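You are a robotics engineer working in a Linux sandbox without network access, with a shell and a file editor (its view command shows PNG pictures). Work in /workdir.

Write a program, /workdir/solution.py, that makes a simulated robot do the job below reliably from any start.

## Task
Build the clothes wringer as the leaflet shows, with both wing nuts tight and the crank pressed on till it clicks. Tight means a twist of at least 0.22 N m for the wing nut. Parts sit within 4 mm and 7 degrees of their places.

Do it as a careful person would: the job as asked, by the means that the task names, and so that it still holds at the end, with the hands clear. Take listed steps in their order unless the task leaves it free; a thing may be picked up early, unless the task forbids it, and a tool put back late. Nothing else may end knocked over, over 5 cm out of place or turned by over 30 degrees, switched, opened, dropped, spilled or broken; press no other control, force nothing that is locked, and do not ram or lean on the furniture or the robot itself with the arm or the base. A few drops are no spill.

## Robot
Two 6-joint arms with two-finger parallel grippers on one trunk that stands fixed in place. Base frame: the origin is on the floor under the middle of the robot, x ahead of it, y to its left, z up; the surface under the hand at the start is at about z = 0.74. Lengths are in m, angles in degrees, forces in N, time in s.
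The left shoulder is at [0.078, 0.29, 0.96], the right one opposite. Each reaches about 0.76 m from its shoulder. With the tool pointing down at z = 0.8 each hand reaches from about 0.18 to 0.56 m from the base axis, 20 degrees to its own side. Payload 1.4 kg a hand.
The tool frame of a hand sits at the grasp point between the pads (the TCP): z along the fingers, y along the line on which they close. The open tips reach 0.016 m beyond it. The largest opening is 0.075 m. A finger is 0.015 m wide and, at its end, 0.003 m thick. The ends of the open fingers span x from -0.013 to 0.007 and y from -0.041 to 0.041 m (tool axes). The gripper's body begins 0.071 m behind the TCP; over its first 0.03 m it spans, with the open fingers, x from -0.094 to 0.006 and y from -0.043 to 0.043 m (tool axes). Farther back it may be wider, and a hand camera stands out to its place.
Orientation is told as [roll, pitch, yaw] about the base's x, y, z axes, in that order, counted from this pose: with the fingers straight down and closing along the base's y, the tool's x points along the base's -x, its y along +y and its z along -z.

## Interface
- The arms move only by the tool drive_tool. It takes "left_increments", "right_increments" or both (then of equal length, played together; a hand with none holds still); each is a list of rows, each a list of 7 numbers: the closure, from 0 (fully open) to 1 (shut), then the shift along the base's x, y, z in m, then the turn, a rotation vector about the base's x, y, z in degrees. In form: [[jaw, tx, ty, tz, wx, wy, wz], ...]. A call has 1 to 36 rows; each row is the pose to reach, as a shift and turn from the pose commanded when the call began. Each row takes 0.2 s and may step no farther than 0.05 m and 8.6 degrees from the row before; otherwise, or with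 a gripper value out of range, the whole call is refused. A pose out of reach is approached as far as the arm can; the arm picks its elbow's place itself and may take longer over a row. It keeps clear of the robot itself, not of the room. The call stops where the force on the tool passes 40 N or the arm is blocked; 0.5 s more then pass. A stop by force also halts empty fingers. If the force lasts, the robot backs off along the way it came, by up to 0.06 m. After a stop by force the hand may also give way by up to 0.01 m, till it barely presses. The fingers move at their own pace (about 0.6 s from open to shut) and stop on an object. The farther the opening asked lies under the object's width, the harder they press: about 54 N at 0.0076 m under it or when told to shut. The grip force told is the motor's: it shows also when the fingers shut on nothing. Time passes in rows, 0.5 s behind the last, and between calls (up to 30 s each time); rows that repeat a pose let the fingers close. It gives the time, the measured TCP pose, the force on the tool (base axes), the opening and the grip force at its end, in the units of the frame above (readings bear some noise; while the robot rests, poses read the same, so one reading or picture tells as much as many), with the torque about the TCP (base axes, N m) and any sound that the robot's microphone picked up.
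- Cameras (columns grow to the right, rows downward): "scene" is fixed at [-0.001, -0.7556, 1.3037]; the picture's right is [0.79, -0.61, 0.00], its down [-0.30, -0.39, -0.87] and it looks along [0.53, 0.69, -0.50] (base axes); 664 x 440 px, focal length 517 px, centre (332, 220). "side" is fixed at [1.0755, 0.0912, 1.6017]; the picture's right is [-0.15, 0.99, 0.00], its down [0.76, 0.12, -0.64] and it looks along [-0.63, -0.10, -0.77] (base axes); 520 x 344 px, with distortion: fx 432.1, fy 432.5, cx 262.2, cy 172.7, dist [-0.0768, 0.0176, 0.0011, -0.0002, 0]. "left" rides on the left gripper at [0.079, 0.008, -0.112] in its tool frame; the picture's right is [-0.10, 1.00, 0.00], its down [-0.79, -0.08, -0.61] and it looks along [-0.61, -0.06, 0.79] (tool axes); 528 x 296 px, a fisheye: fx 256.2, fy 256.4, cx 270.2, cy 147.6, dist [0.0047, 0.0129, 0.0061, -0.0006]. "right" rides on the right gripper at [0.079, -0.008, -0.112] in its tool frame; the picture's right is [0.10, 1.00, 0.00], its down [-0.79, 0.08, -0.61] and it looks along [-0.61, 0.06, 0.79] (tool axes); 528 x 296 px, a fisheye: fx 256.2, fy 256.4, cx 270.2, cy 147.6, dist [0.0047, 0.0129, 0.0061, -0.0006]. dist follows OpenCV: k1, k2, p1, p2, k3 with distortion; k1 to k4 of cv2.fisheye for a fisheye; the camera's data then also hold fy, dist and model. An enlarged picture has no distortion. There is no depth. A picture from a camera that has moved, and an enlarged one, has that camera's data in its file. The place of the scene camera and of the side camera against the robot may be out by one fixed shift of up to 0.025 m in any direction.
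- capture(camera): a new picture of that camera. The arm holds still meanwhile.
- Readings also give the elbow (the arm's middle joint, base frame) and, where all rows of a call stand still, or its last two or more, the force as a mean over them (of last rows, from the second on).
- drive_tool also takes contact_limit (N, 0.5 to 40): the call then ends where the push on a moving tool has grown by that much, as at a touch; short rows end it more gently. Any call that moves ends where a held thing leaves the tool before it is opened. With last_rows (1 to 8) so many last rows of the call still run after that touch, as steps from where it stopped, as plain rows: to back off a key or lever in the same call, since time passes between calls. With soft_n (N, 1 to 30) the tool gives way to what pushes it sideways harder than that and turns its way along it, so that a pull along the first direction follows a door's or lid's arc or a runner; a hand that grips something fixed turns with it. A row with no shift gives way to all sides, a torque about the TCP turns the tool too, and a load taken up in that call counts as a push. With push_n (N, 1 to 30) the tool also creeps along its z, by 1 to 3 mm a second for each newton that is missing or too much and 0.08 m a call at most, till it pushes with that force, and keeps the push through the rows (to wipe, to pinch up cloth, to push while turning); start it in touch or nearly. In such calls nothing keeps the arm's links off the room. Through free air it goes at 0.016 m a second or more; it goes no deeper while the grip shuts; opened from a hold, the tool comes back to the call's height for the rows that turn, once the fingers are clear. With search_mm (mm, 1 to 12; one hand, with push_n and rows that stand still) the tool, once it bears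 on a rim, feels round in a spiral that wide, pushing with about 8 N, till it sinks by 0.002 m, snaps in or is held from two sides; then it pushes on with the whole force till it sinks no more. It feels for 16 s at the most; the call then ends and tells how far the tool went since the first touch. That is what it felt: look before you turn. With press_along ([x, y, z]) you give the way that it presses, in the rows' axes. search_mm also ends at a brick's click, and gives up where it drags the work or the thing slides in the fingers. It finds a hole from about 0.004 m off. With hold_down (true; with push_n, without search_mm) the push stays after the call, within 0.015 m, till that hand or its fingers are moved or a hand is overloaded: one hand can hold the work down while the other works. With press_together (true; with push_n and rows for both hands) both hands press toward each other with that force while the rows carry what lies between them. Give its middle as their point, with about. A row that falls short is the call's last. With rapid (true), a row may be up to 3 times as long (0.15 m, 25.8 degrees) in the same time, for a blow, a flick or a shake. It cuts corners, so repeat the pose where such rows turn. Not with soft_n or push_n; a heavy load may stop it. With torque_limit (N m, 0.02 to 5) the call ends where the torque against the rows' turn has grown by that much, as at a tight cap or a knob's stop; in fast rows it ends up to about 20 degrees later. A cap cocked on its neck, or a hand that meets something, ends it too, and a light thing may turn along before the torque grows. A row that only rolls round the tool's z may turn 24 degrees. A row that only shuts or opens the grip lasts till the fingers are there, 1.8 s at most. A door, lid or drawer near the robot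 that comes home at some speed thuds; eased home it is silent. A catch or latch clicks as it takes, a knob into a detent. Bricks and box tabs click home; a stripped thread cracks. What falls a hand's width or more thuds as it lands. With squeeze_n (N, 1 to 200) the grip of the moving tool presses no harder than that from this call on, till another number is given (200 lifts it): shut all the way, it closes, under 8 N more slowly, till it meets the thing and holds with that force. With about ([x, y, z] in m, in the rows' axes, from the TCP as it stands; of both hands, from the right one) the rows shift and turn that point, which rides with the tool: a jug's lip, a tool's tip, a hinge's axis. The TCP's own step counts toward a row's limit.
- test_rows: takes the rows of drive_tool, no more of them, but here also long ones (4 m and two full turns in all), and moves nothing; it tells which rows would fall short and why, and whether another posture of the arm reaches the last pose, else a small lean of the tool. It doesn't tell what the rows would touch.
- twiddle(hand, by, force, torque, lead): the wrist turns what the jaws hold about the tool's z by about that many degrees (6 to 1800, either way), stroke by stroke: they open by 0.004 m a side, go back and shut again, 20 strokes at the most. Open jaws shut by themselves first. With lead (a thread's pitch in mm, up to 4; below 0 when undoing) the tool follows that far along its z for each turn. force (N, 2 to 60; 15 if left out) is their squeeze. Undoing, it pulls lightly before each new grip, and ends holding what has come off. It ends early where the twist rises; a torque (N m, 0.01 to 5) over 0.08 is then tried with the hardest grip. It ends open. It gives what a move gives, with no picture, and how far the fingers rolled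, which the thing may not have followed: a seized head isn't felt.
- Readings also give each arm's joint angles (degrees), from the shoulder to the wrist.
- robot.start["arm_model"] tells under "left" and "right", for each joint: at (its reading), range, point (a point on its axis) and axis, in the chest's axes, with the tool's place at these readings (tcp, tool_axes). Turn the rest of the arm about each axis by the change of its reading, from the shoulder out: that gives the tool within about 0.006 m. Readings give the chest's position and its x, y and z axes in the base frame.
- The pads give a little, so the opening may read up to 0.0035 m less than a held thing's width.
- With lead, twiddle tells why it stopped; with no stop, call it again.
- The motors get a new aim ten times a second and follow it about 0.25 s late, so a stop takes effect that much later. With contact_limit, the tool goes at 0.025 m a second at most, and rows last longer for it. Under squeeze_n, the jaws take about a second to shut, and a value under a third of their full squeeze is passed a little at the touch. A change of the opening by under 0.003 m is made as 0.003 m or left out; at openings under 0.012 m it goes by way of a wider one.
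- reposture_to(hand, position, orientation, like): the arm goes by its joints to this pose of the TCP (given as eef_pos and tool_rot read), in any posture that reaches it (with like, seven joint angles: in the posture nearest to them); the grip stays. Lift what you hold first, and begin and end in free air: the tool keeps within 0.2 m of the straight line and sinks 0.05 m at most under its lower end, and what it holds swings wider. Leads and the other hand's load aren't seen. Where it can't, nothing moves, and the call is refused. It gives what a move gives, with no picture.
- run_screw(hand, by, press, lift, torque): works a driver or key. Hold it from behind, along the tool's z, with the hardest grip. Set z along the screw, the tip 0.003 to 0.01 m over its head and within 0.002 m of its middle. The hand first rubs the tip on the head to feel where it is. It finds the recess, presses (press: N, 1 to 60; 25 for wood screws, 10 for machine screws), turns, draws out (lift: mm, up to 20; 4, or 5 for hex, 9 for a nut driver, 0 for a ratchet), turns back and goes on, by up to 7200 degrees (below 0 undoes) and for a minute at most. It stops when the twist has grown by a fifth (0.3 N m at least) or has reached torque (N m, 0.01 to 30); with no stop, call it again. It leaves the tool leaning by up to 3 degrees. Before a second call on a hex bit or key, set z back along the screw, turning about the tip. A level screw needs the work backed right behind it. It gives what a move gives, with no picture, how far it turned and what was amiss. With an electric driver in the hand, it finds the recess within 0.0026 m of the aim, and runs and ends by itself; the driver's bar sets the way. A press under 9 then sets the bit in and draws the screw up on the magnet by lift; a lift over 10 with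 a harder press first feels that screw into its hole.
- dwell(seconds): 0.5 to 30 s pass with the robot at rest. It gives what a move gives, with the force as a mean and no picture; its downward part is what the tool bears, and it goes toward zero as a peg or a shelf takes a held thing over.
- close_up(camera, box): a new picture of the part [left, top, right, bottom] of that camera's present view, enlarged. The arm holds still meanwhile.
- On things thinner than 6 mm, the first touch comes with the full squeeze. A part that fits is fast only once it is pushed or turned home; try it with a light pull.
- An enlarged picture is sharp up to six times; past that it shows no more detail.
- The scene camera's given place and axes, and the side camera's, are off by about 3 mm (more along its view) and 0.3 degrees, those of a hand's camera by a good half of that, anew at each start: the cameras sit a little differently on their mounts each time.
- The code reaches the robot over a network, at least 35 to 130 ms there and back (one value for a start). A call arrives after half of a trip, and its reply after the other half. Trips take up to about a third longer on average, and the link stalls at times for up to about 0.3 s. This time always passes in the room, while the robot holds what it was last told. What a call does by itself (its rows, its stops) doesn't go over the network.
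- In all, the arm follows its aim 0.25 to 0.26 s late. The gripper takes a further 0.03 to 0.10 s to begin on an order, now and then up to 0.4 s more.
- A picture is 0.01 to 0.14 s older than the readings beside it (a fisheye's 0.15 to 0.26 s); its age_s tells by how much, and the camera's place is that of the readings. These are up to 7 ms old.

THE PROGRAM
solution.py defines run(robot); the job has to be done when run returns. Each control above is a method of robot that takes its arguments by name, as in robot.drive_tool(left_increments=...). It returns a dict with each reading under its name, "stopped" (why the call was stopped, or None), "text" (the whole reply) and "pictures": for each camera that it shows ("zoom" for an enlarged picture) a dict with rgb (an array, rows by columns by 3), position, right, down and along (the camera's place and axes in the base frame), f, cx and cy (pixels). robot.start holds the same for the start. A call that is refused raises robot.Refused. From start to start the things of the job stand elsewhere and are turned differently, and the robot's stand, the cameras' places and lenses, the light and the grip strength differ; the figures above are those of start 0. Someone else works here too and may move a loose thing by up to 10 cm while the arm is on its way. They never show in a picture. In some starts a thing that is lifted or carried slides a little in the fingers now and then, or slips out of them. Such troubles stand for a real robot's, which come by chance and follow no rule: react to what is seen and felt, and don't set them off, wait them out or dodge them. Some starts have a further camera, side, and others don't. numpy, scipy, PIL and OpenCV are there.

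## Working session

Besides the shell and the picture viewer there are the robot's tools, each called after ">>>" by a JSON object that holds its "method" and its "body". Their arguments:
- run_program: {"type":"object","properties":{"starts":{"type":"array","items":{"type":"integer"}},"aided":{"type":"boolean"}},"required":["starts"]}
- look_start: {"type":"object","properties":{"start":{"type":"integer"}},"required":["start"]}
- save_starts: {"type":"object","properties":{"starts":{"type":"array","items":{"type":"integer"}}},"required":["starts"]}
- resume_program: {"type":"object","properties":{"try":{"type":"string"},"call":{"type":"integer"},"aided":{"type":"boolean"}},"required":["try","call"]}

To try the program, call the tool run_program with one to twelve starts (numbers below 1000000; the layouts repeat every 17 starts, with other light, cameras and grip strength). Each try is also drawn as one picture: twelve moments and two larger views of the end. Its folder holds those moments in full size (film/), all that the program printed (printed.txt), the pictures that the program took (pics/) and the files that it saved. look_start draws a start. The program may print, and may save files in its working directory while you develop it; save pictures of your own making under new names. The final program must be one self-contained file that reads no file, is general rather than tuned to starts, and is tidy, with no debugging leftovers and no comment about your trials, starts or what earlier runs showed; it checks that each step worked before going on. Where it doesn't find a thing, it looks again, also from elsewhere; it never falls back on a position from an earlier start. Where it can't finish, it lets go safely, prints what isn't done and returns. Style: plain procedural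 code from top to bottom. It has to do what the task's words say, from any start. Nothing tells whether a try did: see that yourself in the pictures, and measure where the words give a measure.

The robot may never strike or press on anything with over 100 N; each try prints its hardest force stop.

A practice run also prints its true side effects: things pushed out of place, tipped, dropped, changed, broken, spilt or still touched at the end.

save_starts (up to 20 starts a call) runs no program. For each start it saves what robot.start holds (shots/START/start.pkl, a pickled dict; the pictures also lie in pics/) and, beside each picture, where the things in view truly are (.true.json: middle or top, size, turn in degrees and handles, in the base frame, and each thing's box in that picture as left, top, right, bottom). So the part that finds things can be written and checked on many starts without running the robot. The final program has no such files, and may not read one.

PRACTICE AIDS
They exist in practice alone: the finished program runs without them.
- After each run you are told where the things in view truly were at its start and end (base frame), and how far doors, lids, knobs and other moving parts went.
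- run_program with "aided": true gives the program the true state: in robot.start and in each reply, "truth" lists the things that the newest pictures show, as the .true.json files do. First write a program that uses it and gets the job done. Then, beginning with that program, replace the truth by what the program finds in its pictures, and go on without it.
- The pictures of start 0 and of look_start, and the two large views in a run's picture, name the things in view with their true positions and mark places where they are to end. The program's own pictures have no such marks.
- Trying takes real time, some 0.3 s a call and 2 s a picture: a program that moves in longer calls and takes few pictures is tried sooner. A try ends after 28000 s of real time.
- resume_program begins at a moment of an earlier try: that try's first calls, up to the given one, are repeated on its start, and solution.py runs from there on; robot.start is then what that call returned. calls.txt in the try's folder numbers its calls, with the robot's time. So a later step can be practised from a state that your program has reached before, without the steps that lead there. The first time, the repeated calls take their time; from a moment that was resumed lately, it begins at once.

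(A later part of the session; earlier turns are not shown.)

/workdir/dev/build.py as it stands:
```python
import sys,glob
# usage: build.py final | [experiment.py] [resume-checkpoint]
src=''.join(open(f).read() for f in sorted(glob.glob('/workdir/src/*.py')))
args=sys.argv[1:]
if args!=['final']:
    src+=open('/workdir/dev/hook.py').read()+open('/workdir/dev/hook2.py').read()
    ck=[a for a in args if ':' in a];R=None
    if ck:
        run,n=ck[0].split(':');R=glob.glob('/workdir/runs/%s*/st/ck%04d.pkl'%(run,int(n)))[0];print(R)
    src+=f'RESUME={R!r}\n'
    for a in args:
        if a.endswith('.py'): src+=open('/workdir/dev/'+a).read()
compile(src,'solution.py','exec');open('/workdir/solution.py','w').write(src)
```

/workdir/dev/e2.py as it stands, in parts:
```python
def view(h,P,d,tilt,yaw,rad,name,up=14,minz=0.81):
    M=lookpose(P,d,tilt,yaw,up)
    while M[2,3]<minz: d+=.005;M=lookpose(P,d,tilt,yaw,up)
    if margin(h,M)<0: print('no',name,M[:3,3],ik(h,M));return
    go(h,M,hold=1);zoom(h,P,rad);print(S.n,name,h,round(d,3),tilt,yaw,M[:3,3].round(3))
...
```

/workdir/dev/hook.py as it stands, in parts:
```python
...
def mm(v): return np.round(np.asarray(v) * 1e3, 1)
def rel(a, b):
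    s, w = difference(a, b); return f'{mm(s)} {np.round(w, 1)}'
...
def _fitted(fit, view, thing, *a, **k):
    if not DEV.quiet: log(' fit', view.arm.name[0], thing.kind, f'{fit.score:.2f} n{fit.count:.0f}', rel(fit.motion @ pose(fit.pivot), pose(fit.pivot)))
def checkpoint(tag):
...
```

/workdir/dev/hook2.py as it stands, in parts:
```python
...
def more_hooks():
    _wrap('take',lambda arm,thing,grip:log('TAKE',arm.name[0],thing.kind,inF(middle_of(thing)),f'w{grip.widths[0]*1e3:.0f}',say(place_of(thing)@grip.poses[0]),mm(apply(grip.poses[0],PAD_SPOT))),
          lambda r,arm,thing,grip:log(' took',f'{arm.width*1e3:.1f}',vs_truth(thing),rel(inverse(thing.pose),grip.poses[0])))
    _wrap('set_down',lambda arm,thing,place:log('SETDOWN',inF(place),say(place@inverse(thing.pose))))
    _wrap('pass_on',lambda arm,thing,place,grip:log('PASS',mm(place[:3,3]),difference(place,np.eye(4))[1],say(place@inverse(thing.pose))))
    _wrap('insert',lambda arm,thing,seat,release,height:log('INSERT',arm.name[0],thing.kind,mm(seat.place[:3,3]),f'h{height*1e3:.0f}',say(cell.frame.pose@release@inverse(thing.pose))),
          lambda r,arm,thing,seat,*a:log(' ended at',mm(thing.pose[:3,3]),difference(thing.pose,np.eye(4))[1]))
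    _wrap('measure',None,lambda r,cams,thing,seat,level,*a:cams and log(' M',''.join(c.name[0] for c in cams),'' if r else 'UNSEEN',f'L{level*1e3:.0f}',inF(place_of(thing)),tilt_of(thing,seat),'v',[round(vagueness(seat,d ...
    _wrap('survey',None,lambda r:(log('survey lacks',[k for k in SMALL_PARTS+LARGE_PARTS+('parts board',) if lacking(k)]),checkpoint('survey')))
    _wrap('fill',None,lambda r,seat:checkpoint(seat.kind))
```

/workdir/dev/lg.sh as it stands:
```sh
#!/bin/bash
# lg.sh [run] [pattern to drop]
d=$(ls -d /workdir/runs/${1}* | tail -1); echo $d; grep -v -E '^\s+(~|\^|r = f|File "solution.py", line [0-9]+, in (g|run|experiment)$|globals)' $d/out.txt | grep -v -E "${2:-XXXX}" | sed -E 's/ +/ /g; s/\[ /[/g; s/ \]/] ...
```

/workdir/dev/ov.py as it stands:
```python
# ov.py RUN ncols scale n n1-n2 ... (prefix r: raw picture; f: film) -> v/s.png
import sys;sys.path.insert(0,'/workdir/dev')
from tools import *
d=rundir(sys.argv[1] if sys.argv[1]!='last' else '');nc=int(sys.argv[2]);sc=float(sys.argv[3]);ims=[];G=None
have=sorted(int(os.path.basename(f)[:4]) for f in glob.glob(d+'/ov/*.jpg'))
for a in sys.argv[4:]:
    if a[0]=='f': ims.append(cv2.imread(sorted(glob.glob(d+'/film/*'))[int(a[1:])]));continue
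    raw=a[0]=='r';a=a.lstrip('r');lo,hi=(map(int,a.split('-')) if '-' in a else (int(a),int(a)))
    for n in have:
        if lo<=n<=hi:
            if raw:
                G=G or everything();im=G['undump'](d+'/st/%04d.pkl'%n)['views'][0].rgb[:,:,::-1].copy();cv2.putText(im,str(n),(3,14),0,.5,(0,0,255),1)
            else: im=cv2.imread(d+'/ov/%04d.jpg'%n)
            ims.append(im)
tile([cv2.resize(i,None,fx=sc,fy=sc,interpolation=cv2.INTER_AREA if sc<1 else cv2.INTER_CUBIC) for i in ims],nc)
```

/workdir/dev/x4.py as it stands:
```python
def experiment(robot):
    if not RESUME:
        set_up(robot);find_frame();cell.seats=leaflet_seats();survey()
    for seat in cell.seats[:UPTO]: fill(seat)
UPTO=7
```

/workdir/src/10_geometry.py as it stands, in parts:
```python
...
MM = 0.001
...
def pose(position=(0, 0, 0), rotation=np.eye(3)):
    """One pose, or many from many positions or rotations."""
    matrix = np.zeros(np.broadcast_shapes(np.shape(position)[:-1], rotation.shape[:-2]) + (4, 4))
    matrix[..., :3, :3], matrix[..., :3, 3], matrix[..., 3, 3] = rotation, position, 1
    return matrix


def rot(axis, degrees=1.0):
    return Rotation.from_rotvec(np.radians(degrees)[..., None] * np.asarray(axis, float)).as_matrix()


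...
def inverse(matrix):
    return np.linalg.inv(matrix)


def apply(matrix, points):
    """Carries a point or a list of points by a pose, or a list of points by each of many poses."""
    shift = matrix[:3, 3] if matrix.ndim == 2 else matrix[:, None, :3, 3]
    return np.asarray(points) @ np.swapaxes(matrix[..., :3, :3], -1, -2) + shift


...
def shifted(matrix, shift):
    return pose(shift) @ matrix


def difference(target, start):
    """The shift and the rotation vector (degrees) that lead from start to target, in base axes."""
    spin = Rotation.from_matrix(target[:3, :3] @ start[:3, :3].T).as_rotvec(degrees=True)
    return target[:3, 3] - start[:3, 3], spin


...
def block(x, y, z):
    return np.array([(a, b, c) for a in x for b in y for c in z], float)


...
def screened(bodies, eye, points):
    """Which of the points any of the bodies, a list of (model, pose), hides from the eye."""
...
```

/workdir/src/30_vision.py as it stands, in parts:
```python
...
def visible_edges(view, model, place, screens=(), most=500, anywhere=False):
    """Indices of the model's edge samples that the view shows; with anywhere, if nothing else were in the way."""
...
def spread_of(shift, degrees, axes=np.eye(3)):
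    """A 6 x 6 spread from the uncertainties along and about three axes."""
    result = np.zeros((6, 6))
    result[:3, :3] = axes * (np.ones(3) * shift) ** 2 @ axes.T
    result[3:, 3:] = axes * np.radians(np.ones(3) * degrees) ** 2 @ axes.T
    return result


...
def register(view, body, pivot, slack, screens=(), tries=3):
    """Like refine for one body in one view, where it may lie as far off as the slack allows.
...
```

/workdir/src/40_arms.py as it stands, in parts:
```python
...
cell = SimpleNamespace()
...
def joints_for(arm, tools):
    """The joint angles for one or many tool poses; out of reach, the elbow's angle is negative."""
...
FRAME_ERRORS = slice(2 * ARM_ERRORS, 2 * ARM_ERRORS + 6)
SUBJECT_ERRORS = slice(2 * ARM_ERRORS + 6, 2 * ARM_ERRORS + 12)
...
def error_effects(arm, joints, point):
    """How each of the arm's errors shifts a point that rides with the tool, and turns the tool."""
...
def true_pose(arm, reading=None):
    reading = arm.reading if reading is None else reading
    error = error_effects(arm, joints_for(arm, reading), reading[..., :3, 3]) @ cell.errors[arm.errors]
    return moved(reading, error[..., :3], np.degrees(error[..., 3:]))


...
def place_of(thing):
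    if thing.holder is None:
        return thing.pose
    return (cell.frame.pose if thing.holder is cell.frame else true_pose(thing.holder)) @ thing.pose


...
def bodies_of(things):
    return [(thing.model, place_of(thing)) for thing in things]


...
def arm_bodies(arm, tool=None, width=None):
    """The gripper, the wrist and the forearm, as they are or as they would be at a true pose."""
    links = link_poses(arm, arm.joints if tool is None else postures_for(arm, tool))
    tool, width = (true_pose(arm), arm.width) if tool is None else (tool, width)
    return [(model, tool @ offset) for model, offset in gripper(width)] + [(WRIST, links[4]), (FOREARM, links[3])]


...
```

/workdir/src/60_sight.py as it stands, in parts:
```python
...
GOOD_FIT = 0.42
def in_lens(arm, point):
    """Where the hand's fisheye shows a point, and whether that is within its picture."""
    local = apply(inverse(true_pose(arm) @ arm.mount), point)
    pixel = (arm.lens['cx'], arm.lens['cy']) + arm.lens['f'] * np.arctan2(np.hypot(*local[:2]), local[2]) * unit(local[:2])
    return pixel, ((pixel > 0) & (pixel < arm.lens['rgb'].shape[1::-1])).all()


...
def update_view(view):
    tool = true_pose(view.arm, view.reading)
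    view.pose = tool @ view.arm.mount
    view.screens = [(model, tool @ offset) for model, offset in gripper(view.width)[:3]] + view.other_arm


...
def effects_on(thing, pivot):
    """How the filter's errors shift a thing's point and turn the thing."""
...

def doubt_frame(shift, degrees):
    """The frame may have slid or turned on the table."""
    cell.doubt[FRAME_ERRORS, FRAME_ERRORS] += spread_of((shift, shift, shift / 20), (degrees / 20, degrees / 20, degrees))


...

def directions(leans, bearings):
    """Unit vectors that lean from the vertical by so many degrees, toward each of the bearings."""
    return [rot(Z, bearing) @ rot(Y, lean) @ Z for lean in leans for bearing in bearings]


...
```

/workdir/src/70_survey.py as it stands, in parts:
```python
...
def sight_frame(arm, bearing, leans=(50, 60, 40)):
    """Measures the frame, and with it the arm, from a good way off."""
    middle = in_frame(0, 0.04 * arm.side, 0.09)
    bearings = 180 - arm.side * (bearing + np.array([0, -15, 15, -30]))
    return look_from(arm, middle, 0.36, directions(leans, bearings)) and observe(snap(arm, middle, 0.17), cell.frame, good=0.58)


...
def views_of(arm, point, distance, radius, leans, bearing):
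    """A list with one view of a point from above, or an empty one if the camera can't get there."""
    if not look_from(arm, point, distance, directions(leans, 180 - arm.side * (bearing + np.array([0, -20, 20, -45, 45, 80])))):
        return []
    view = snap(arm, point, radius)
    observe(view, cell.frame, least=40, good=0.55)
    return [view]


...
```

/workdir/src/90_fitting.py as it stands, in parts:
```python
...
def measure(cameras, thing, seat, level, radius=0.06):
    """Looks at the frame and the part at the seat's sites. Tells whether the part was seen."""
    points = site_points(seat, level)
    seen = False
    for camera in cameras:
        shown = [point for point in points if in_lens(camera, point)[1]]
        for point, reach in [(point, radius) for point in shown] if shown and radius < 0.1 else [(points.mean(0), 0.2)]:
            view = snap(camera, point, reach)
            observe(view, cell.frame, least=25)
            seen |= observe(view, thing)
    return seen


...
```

```bash
cd /workdir && sed -i "s/\[round(vagueness(seat,doubt_against_frame(thing,p)),1) for p in site_points(seat,level)\]/np.round([vagueness(seat,doubt_against_frame(thing,p)) for p in site_points(seat,level)],1)/" dev/hook2.py; dev/lg.sh "" " (M|settle) " | sed -n 2,36p | cut -c1-150; python3 dev/ov.py last 4 .75 52-63
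```

```text
[40 98s] TAKE r drip pan [-1. -237. 18.7] w1 tilt20 yaw2 [49.6 60. 16.]
[43 103s] fit r drip pan 0.87 n305 [-1. -1. 0.1] [-0.6 -0.4 -0.1]
[45 105s] fit r drip pan 0.81 n357 [0.7 -1.7 0.1] [-0.5 -0. -0.2]
[48 109s] took 2.5 err[0.4 -0.3 -0.5] [0. -0.1 -0.1] [0.1 0. 0.]
[50 111s] fit r drip pan 0.74 n278 [1.2 -0.7 -0.9] [0. 0. 0.6]
[50 111s] INSERT r drip pan [0. 0. 10.] h1 tilt20 yaw90
[52 120s] fit r drip pan 0.71 n73 [0.1 1.7 1.] [-0.4 1.5 -1.7]
[53 120s] fit r frame 0.38 n97 [0.8 1.7 5.1] [0.7 -0.2 -0.4]
[53 120s] fit r frame 0.53 n89 [2.1 -1.3 22.1] [-7.2 -0.1 -0.1]
[53 120s] fit r drip pan 0.87 n42 [1.2 0.4 2.8] [0.3 0.3 1.6]
[54 120s] fit r frame 0.23 n132 [1.3 -3.5 5.5] [-0.1 -0.7 -0.3]
[54 120s] fit r frame 0.26 n171 [3.8 20.3 2.6] [1.9 1.7 1.5]
[54 120s] fit r drip pan 0.49 n57 [0.3 1.6 3.4] [-0. 0. 0.1]
[56 128s] fit l frame 0.66 n97 [-3.1 -0.1 -8.3] [-0.4 0.3 0.]
[56 128s] fit l drip pan 0.64 n179 [-2.5 -0.6 -0.7] [-1.3 -0.3 0.9]
[57 128s] fit l frame 0.63 n323 [1.4 0.2 -1.3] [0.2 -0. -0.6]
[57 128s] fit l drip pan 0.55 n333 [-1.5 0.3 -2.4] [-0.5 1.4 1.1]
[58 128s] fit l frame 0.55 n160 [1.3 2.8 -2.] [0.1 0.2 -0.4]
[58 128s] fit l drip pan 0.55 n54 [-0.7 -2.1 2.1] [0. 0. -0.1]
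[60 132s] fit l frame 0.63 n292 [1. 1.6 -3.1] [0. -0.1 0.1]
[60 132s] fit l drip pan 0.58 n241 [2.1 2.4 -1.8] [-0.6 -0.4 0.]
[61 132s] fit l frame 0.65 n188 [1. 1.5 -3.1] [-0.1 0.3 0.2]
[61 132s] fit l drip pan 0.51 n54 [-1.5 -0.7 0.1] [0.1 0.1 -0.1]
[62 132s] fit r frame 0.32 n46 [-1.3 2.7 0.5] [-0.3 -0.3 0.2]
[62 132s] fit r frame 0.49 n60 [1.9 10.3 -0.9] [1.3 -2.4 0.6]
[62 132s] fit r drip pan 0.00 n0 [0. 0. 0.] [0. 0. 0.]
[63 132s] fit r frame 0.30 n172 [2.5 2.1 2.1] [0.1 0.2 2.2]
[63 132s] fit r frame 0.37 n188 [0.7 -1.2 11.6] [-2. 1.1 1.2]
[63 132s] fit r drip pan 0.38 n59 [0. 1.3 2.1] [0. -0. -0.]
[63 132s] fit r drip pan 0.44 n34 [-6. 3.2 2.2] [0.2 -3.2 2.2]
[65 136s] fit l frame 0.55 n267 [-4.4 -3.1 2.4] [-0. -1.1 -1.8]
[65 136s] fit l drip pan 0.43 n82 [4.5 -0.3 2.2] [-0.6 -0.7 0.8]
[66 136s] fit r frame 0.29 n44 [2.2 2.7 2.] [-0.6 0.1 0.1]
[66 136s] fit r frame 0.52 n45 [3.6 3. 6.] [2.3 -2.2 0.9]
[66 136s] fit r drip pan 0.00 n0 [0. 0. 0.] [0. 0. 0.]
```

View /workdir/v/s.png

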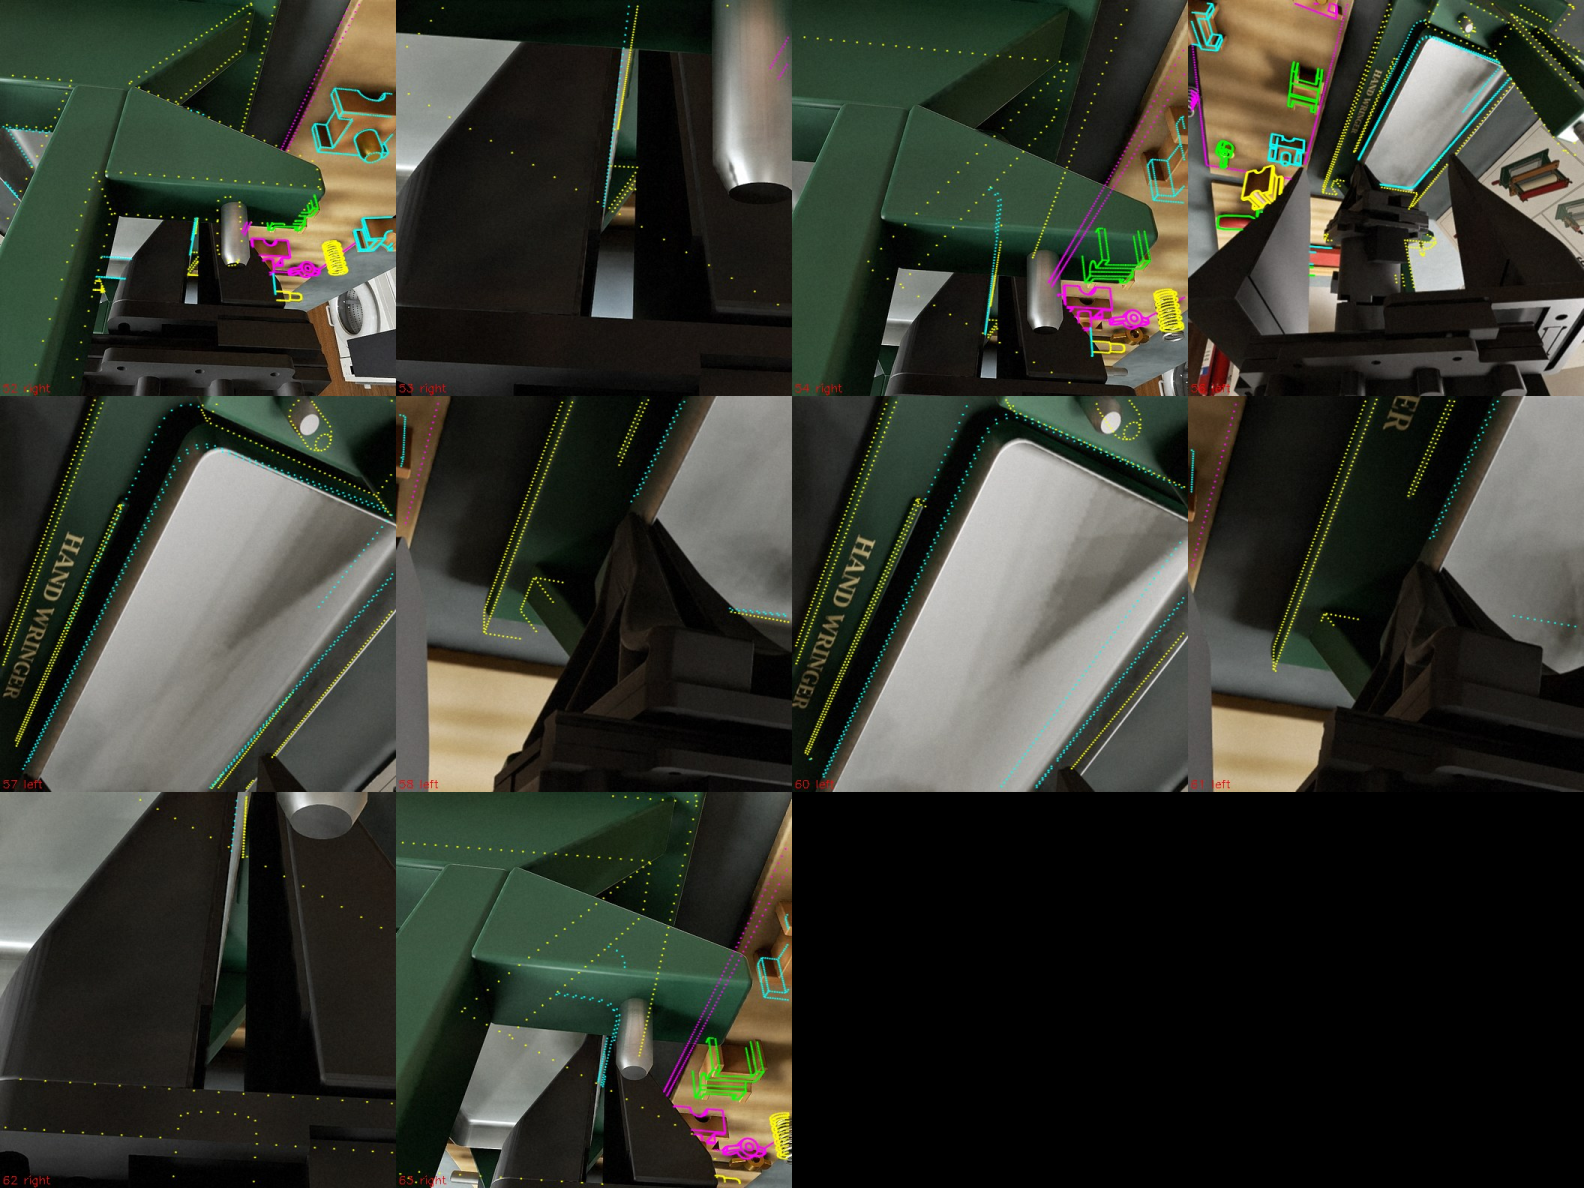

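```bash
cd /workdir && python3 - <<'E'
p='src/60_sight.py';s=open(p).read()
a=s.index('def doubt_frame');b=s.index('def directions')
s=s[:a]+'''def upset(thing):
    """What the filter's doubt grows by if the frame has slid on the table, or the subject has been shifted."""
    extra = np.zeros_like(cell.doubt)
    if thing is cell.frame:
        extra[FRAME_ERRORS, FRAME_ERRORS] = spread_of((8 * MM, 8 * MM, 0.1 * MM), (0.02, 0.02, 2))
    else:
        extra[SUBJECT_ERRORS, SUBJECT_ERRORS] = spread_of(6 * MM, min(10, 0.3 / thing.model.size))
    return extra


def fit_in(view, thing, doubt):
    """Fits a thing to the view near its expected pose. The evidence weighs the edges met against the surprise."""
    place = place_of(thing)
    screens = bodies_of(other for other in cell.things if other is not thing)
    shown = visible_edges(view, thing.model, place, screens)
    pivot = apply(place, thing.model.points[shown].mean(0) if len(shown) else thing.model.centre)
    effects = effects_on(thing, pivot)
    effects[:, view.arm.errors] -= error_effects(view.arm, joints_for(view.arm, view.reading), pivot)
    expected = effects @ doubt @ effects.T
    fit = register(view, (thing.model, place), pivot, 2 * expected + spread_of(0.7 * MM, 0.3), screens)
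    shift, spin = difference(fit.motion @ pose(pivot), pose(pivot))
    depth = np.linalg.norm(pivot - view.pose[:3, 3])
    flaws = spread_of(depth * np.array([0.001, 0.001, 0.003]), 0.1 + 0.01 / thing.model.size, view.pose[:3, :3])
    fit.twist, fit.effects, fit.doubt = np.r_[shift, np.radians(spin)], effects, doubt
    fit.weight = np.linalg.solve(np.eye(6) + fit.information @ (flaws + expected), fit.information)
    fit.evidence = fit.count * (fit.score - GOOD_FIT) - fit.twist @ fit.weight @ fit.twist / 3
    return fit


def learn(view, fit):
    """Updates the filter, and the poses that it looks after, with a fit."""
    linked = fit.doubt @ fit.effects.T
    cell.errors += linked @ fit.weight @ fit.twist
    cell.doubt = fit.doubt - linked @ fit.weight @ linked.T
    cell.doubt = (cell.doubt + cell.doubt.T) / 2
    for body, errors, centre in ((cell.frame, FRAME_ERRORS, 0), (cell.subject, SUBJECT_ERRORS, 1)):
        if body is not None:
            pivot, twist = pose(centre * body.model.centre), cell.errors[errors]
            body.pose = body.pose @ pivot @ pose(twist[:3], rot(np.degrees(twist[3:]))) @ inverse(pivot)
        cell.errors[errors] = 0
    update_view(view)


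def observe(view, thing, least=3):
    """Measures the frame or the subject in the view. Tells whether there was enough evidence of it."""
    fit = fit_in(view, thing, cell.doubt)
    if fit.count > 25 and (fit.score < 0.62 or fit.twist @ fit.weight @ fit.twist > 20):
        bolder = fit_in(view, thing, cell.doubt + upset(thing))
        bolder.evidence -= 6 + 0.06 * bolder.count
        fit = max(fit, bolder, key=lambda fit: fit.evidence)
    if fit.evidence > least:
        learn(view, fit)
    return fit.evidence > least


'''+s[b:]
open(p,'w').write(s)
p='src/70_survey.py';s=open(p).read()
s=s.replace("cell.frame, good=0.58)","cell.frame, 25)").replace("observe(view, cell.frame, least=40, good=0.55)","observe(view, cell.frame, 8)")
open(p,'w').write(s)
p='src/90_fitting.py';s=open(p).read()
s=s.replace("observe(view, cell.frame, least=25)","observe(view, cell.frame, 6)")
s=s.replace('''        shown = [point for point in points if in_lens(camera, point)[1]]
''','''        eye = apply(true_pose(camera), camera.mount[:3, 3])
        screens = bodies_of([cell.frame]) + [body for arm in cell.arms for body in arm_bodies(arm)[:3]]
        shown = [point for point in points if in_lens(camera, point)[1]
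                 and screened(screens, eye, point + block((-15, 15), (-15, 15), (5, 20)) * MM).mean() < 0.8]
''')
open(p,'w').write(s)
p='dev/hook.py';s=open(p).read()
s=s.replace("""f'{fit.score:.2f} n{fit.count:.0f}', rel(fit.motion @ pose(fit.pivot), pose(fit.pivot)))""","""f'{fit.score:.2f} n{fit.count:.0f} x{fit.twist @ fit.weight @ fit.twist:.0f} e{fit.evidence:.0f}' + ('' if fit.doubt is cell.doubt else ' BOLD'), mm(fit.twist[:3]), np.round(np.degrees(fit.twist[3:]), 1))""")
open(p,'w').write(s)
E
python3 dev/build.py x4.py 012:39
```

```text
/workdir/runs/012_start0/st/ck0039.pkl
```

>>> {"method": "resume_program", "body": {"try": "012_start0", "call": 39, "aided": true}}

```text
start 0: the program ran to its end; ended at 209 s after 77 calls; force stops 0; side effects: none; picture: runs/019_start0/film.png
truly, at the start (base frame, m): wringer frame middle [0.555, 0.01, 0.843], turned -90.0 degrees; drip pan middle [0.555, -0.227, 0.759], turned 0.0 degrees; bottom bearing middle [0.428, 0.01, 0.758], turned 2.0 degrees; tall bearing middle [0.423, 0.156, 0.77], turned -90.0 degrees; pinned bearing middle [0.423, 0.098, 0.764], turned -90.0 degrees; coil spring middle [0.357, 0.084, 0.763], turned -55.0 degrees; feed board middle [0.495, 0.385, 0.761], turned 0.0 degrees; bottom bearing middle [0.334, 0.04, 0.758], turned -77.0 degrees; tall bearing middle [0.401, -0.138, 0.77], turned -56.0 degrees; pinned bearing middle [0.423, -0.078, 0.764], turned -90.0 degrees; coil spring middle [0.321, -0.039, 0.755], turned 87.0 degrees; feed board middle [0.495, -0.418, 0.761], turned 0.0 degrees; grey roller middle [0.493, 0.226, 0.77], turned -90.0 degrees; cream roller middle [0.495, 0.306, 0.77], turned -90.0 degrees; red bridge middle [0.537, -0.35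, 0.762], turned -1.0 degrees; wing nut middle [0.36, 0.151, 0.756], turned -177.0 degrees
truly, at the end (base frame, m): wringer frame middle [0.555, 0.01, 0.843], turned -90.0 degrees; drip pan middle [0.552, 0.012, 0.768], turned 91.0 degrees; bottom bearing middle [0.555, 0.136, 0.82], turned 90.0 degrees; tall bearing middle [0.423, 0.156, 0.77], turned -90.0 degrees; pinned bearing middle [0.423, 0.098, 0.764], turned -90.0 degrees; coil spring middle [0.357, 0.084, 0.763], turned -55.0 degrees; feed board middle [0.495, 0.385, 0.761], turned 0.0 degrees; bottom bearing middle [0.334, 0.04, 0.758], turned -77.0 degrees; tall bearing middle [0.401, -0.138, 0.77], turned -55.0 degrees; pinned bearing middle [0.423, -0.078, 0.764], turned -90.0 degrees; coil spring middle [0.321, -0.039, 0.755], turned 87.0 degrees; feed board middle [0.495, -0.418, 0.761], turned 0.0 degrees; grey roller middle [0.493, 0.226, 0.77], turned -90.0 degrees; cream roller middle [0.495, 0.306, 0.77], turned -90.0 degrees; red bridge middle [0.537, -0.35, 0.762], turned -1.0 degrees; wing nut middle [0.363, 0.151, 0.755], turned -177.0 degrees
```

```bash
cd /workdir && dev/lg.sh "" " fit " | cut -c1-130
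```

```text
/workdir/runs/019_start0
[40 98s] TAKE r drip pan [-1. -237. 18.7] w1 tilt20 yaw2 [49.6 60. 16.]
[48 109s] took 2.5 err[0. 0.6 -0.6] [0. -1.4 -0.1] [-0.2 0. 0.]
[50 111s] INSERT r drip pan [0. 0. 10.] h1 tilt20 yaw90
[54 121s] M r L22 [-1. -2.2 29.2] [-0.2 1.6 -0.] v [0.6 0.4] err[1.3 0.9 -1.7] F [-4. -1. -1.]
[56 127s] M l L22 [-1. -1.9 27.8] [-0.5 0.7 0.] v [0.4 0.3] err[0.2 1.2 -4.1] F [-4. -1. -1.]
[58 127s] M l L22 [-1.9 -4.1 30.6] [-0.4 -1.3 -0.4] v [2.5 2.5] err[-1.1 -1. -1.4] F [-4. -1. -1.]
[59 131s] settle r [-0.8 -2.2 -0.7] [-0.2 0.4 0.]
[62 131s] M lr L8 [1.4 -1.5 11.4] [-2.5 0.5 -0.9] v [0.5 0.5] err[1.5 -0. -5.5] F [-1. 0. -0.]
[63 134s] settle r [-2.6 -1.4 -5.] [-0.4 0.4 -0.4]
[66 134s] M lr L8 [-2.2 -1.8 11.2] [-1.1 0.6 -0.7] v [0.3 0.2] err[1.9 0.4 -6.7] F [-0. 0. -1.]
[67 138s] settle r [1.9 -0.9 2.8] [-0.2 -0.2 -0.1]
[70 138s] M lr L8 [2. -1.6 20.9] [-0.1 -0.4 -0.1] v [0.2 0.2] err[1.9 -0.6 -7.] F [-0. 0. -1.]
[71 142s] settle r [-1.1 -0.4 -1.1] [-0.2 0.2 -0.2]
[75 142s] M lr L8 [-1.2 -0.4 16.4] [-0.2 0.1 -0.2] v [0.2 0.2] err[1.8 -0.3 -6.5] F [1. 0. -1.]
[78 145s] M lr L1 [-0.7 0.3 12.4] [-0.1 -0.1 -0.1] v [0.3 0.2] err[1.3 0.3 -6.5] F [0. 1. 0.]
[83 150s] M lr L0 [-4.5 3.9 15.6] [0.6 0.3 0.6] v [0.7 0.7] err[-1.5 1.8 -1.3] F 
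[83 150s] ended at [-4.5 3.9 15.6] [-0.47 0.86 -179.42]
[83 150s] == CK drip pan wall 82 cpu 13
[85 160s] TAKE l bottom bearing [-128.6 2.9 14.4] w27 tilt32 yaw-84 [11. 0. 18.]
[93 169s] took 26.4 err[-0.5 -0.3 -2.] [-0.8 -0. -0.8] [0. -0.1 0.]
[95 171s] INSERT l bottom bearing [0. 126. 67.] h60 tilt31 yaw0
[98 177s] M l L135 [-2.7 124.3 204.7] [-0.4 -0.4 -0.6] v [0.7] err[-1.7 1.4 0.8] F [-1. 0. -0.]
[100 184s] M r L135 [-2.3 124.7 204.] [-0.4 -0.4 -0.5] v [0.7] err[-2.5 0.8 0.1] F [-1. -1. -0.]
[101 184s] M r L135 [-2.2 124.7 204.] [-0.5 -0.2 -0.6] v [0.6] err[-2.3 0.7 0.1] F [-1. -1. -0.]
[102 187s] settle l [0.5 0.5 -2.] [0.2 0.3 -0.1]
[104 187s] M rl L121 [0.5 126.3 185.4] [0.1 0.4 -0.2] v [0.5] err[-1.6 1.3 0.5] F [4. -2. 0.]
[107 190s] M rl L107 [-0.2 126.5 177.1] [-0. 0.2 -0.1] v [0.4] err[-2.3 0.5 0.2] F [4. -1. 1.]
[112 196s] M rl L0 [-0.4 126.3 69.7] [-0.3 0.6 -0.7] v [0.6] err[-1.4 0.3 -0.2] F 
[112 196s] ended at [-0.4 126.3 69.7] [0.91 0.42 179.29]
[112 196s] == CK bottom bearing wall 136 cpu 21
[113 202s] TAKE r bottom bearing [-225.1 30.2 17.] w27 tilt40 yaw13 [11. 0. 18.]
Traceback (most recent call last):
RuntimeError: the right arm fell short of its goal
[116 209s] END wall 145 cpu 22
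```

```bash
cd /workdir; wc -l src/*.py; ls dev runs ck
```

```text
  196 src/10_geometry.py
  148 src/20_models.py
  201 src/30_vision.py
  196 src/40_arms.py
  193 src/50_motion.py
  165 src/60_sight.py
  221 src/65_search.py
  112 src/70_survey.py
  257 src/75_grips.py
   40 src/80_seats.py
  130 src/85_handling.py
  111 src/90_fitting.py
 1970 total
ck:
0.pkl
15.pkl
2.pkl
6.pkl
7.pkl
8.pkl
9.pkl

dev:
arm_err.py
arm_fit.py
armerr.pkl
build.py
cal_big.py
cal_board.py
cal_frame.py
cal_small.py
cal_spring.py
cal_spring2.py
dims.py
dims2.py
e1.py
e2.py
e3.py
e4.py
e5.py
ex.py
fake.py
fing.py
fing2.py
frameP.pkl
hook.py
hook2.py
kin.py
kin_.py
lg.sh
ov.py
play.py
sheet.py
t1.py
t10.py
t11.py
t12.py
t13.py
t14.py
t15.py
t2.py
t3.py
t4.py
t5.py
t6.py
t7.py
t8.py
t9.py
tools.py
tri.py
x1.py
x2.py
x3.py
x4.py

runs:
002_start0
003_start0
004_start0
005_start0
005_start6
006_start14
007_start1
008_start1
009_start1
010_start15
010_start2
010_start6
010_start7
010_start8
010_start9
011_start0
012_start0
013_start0
014_start0
015_start0
016_start0
017_start0
018_start0
019_start0
```

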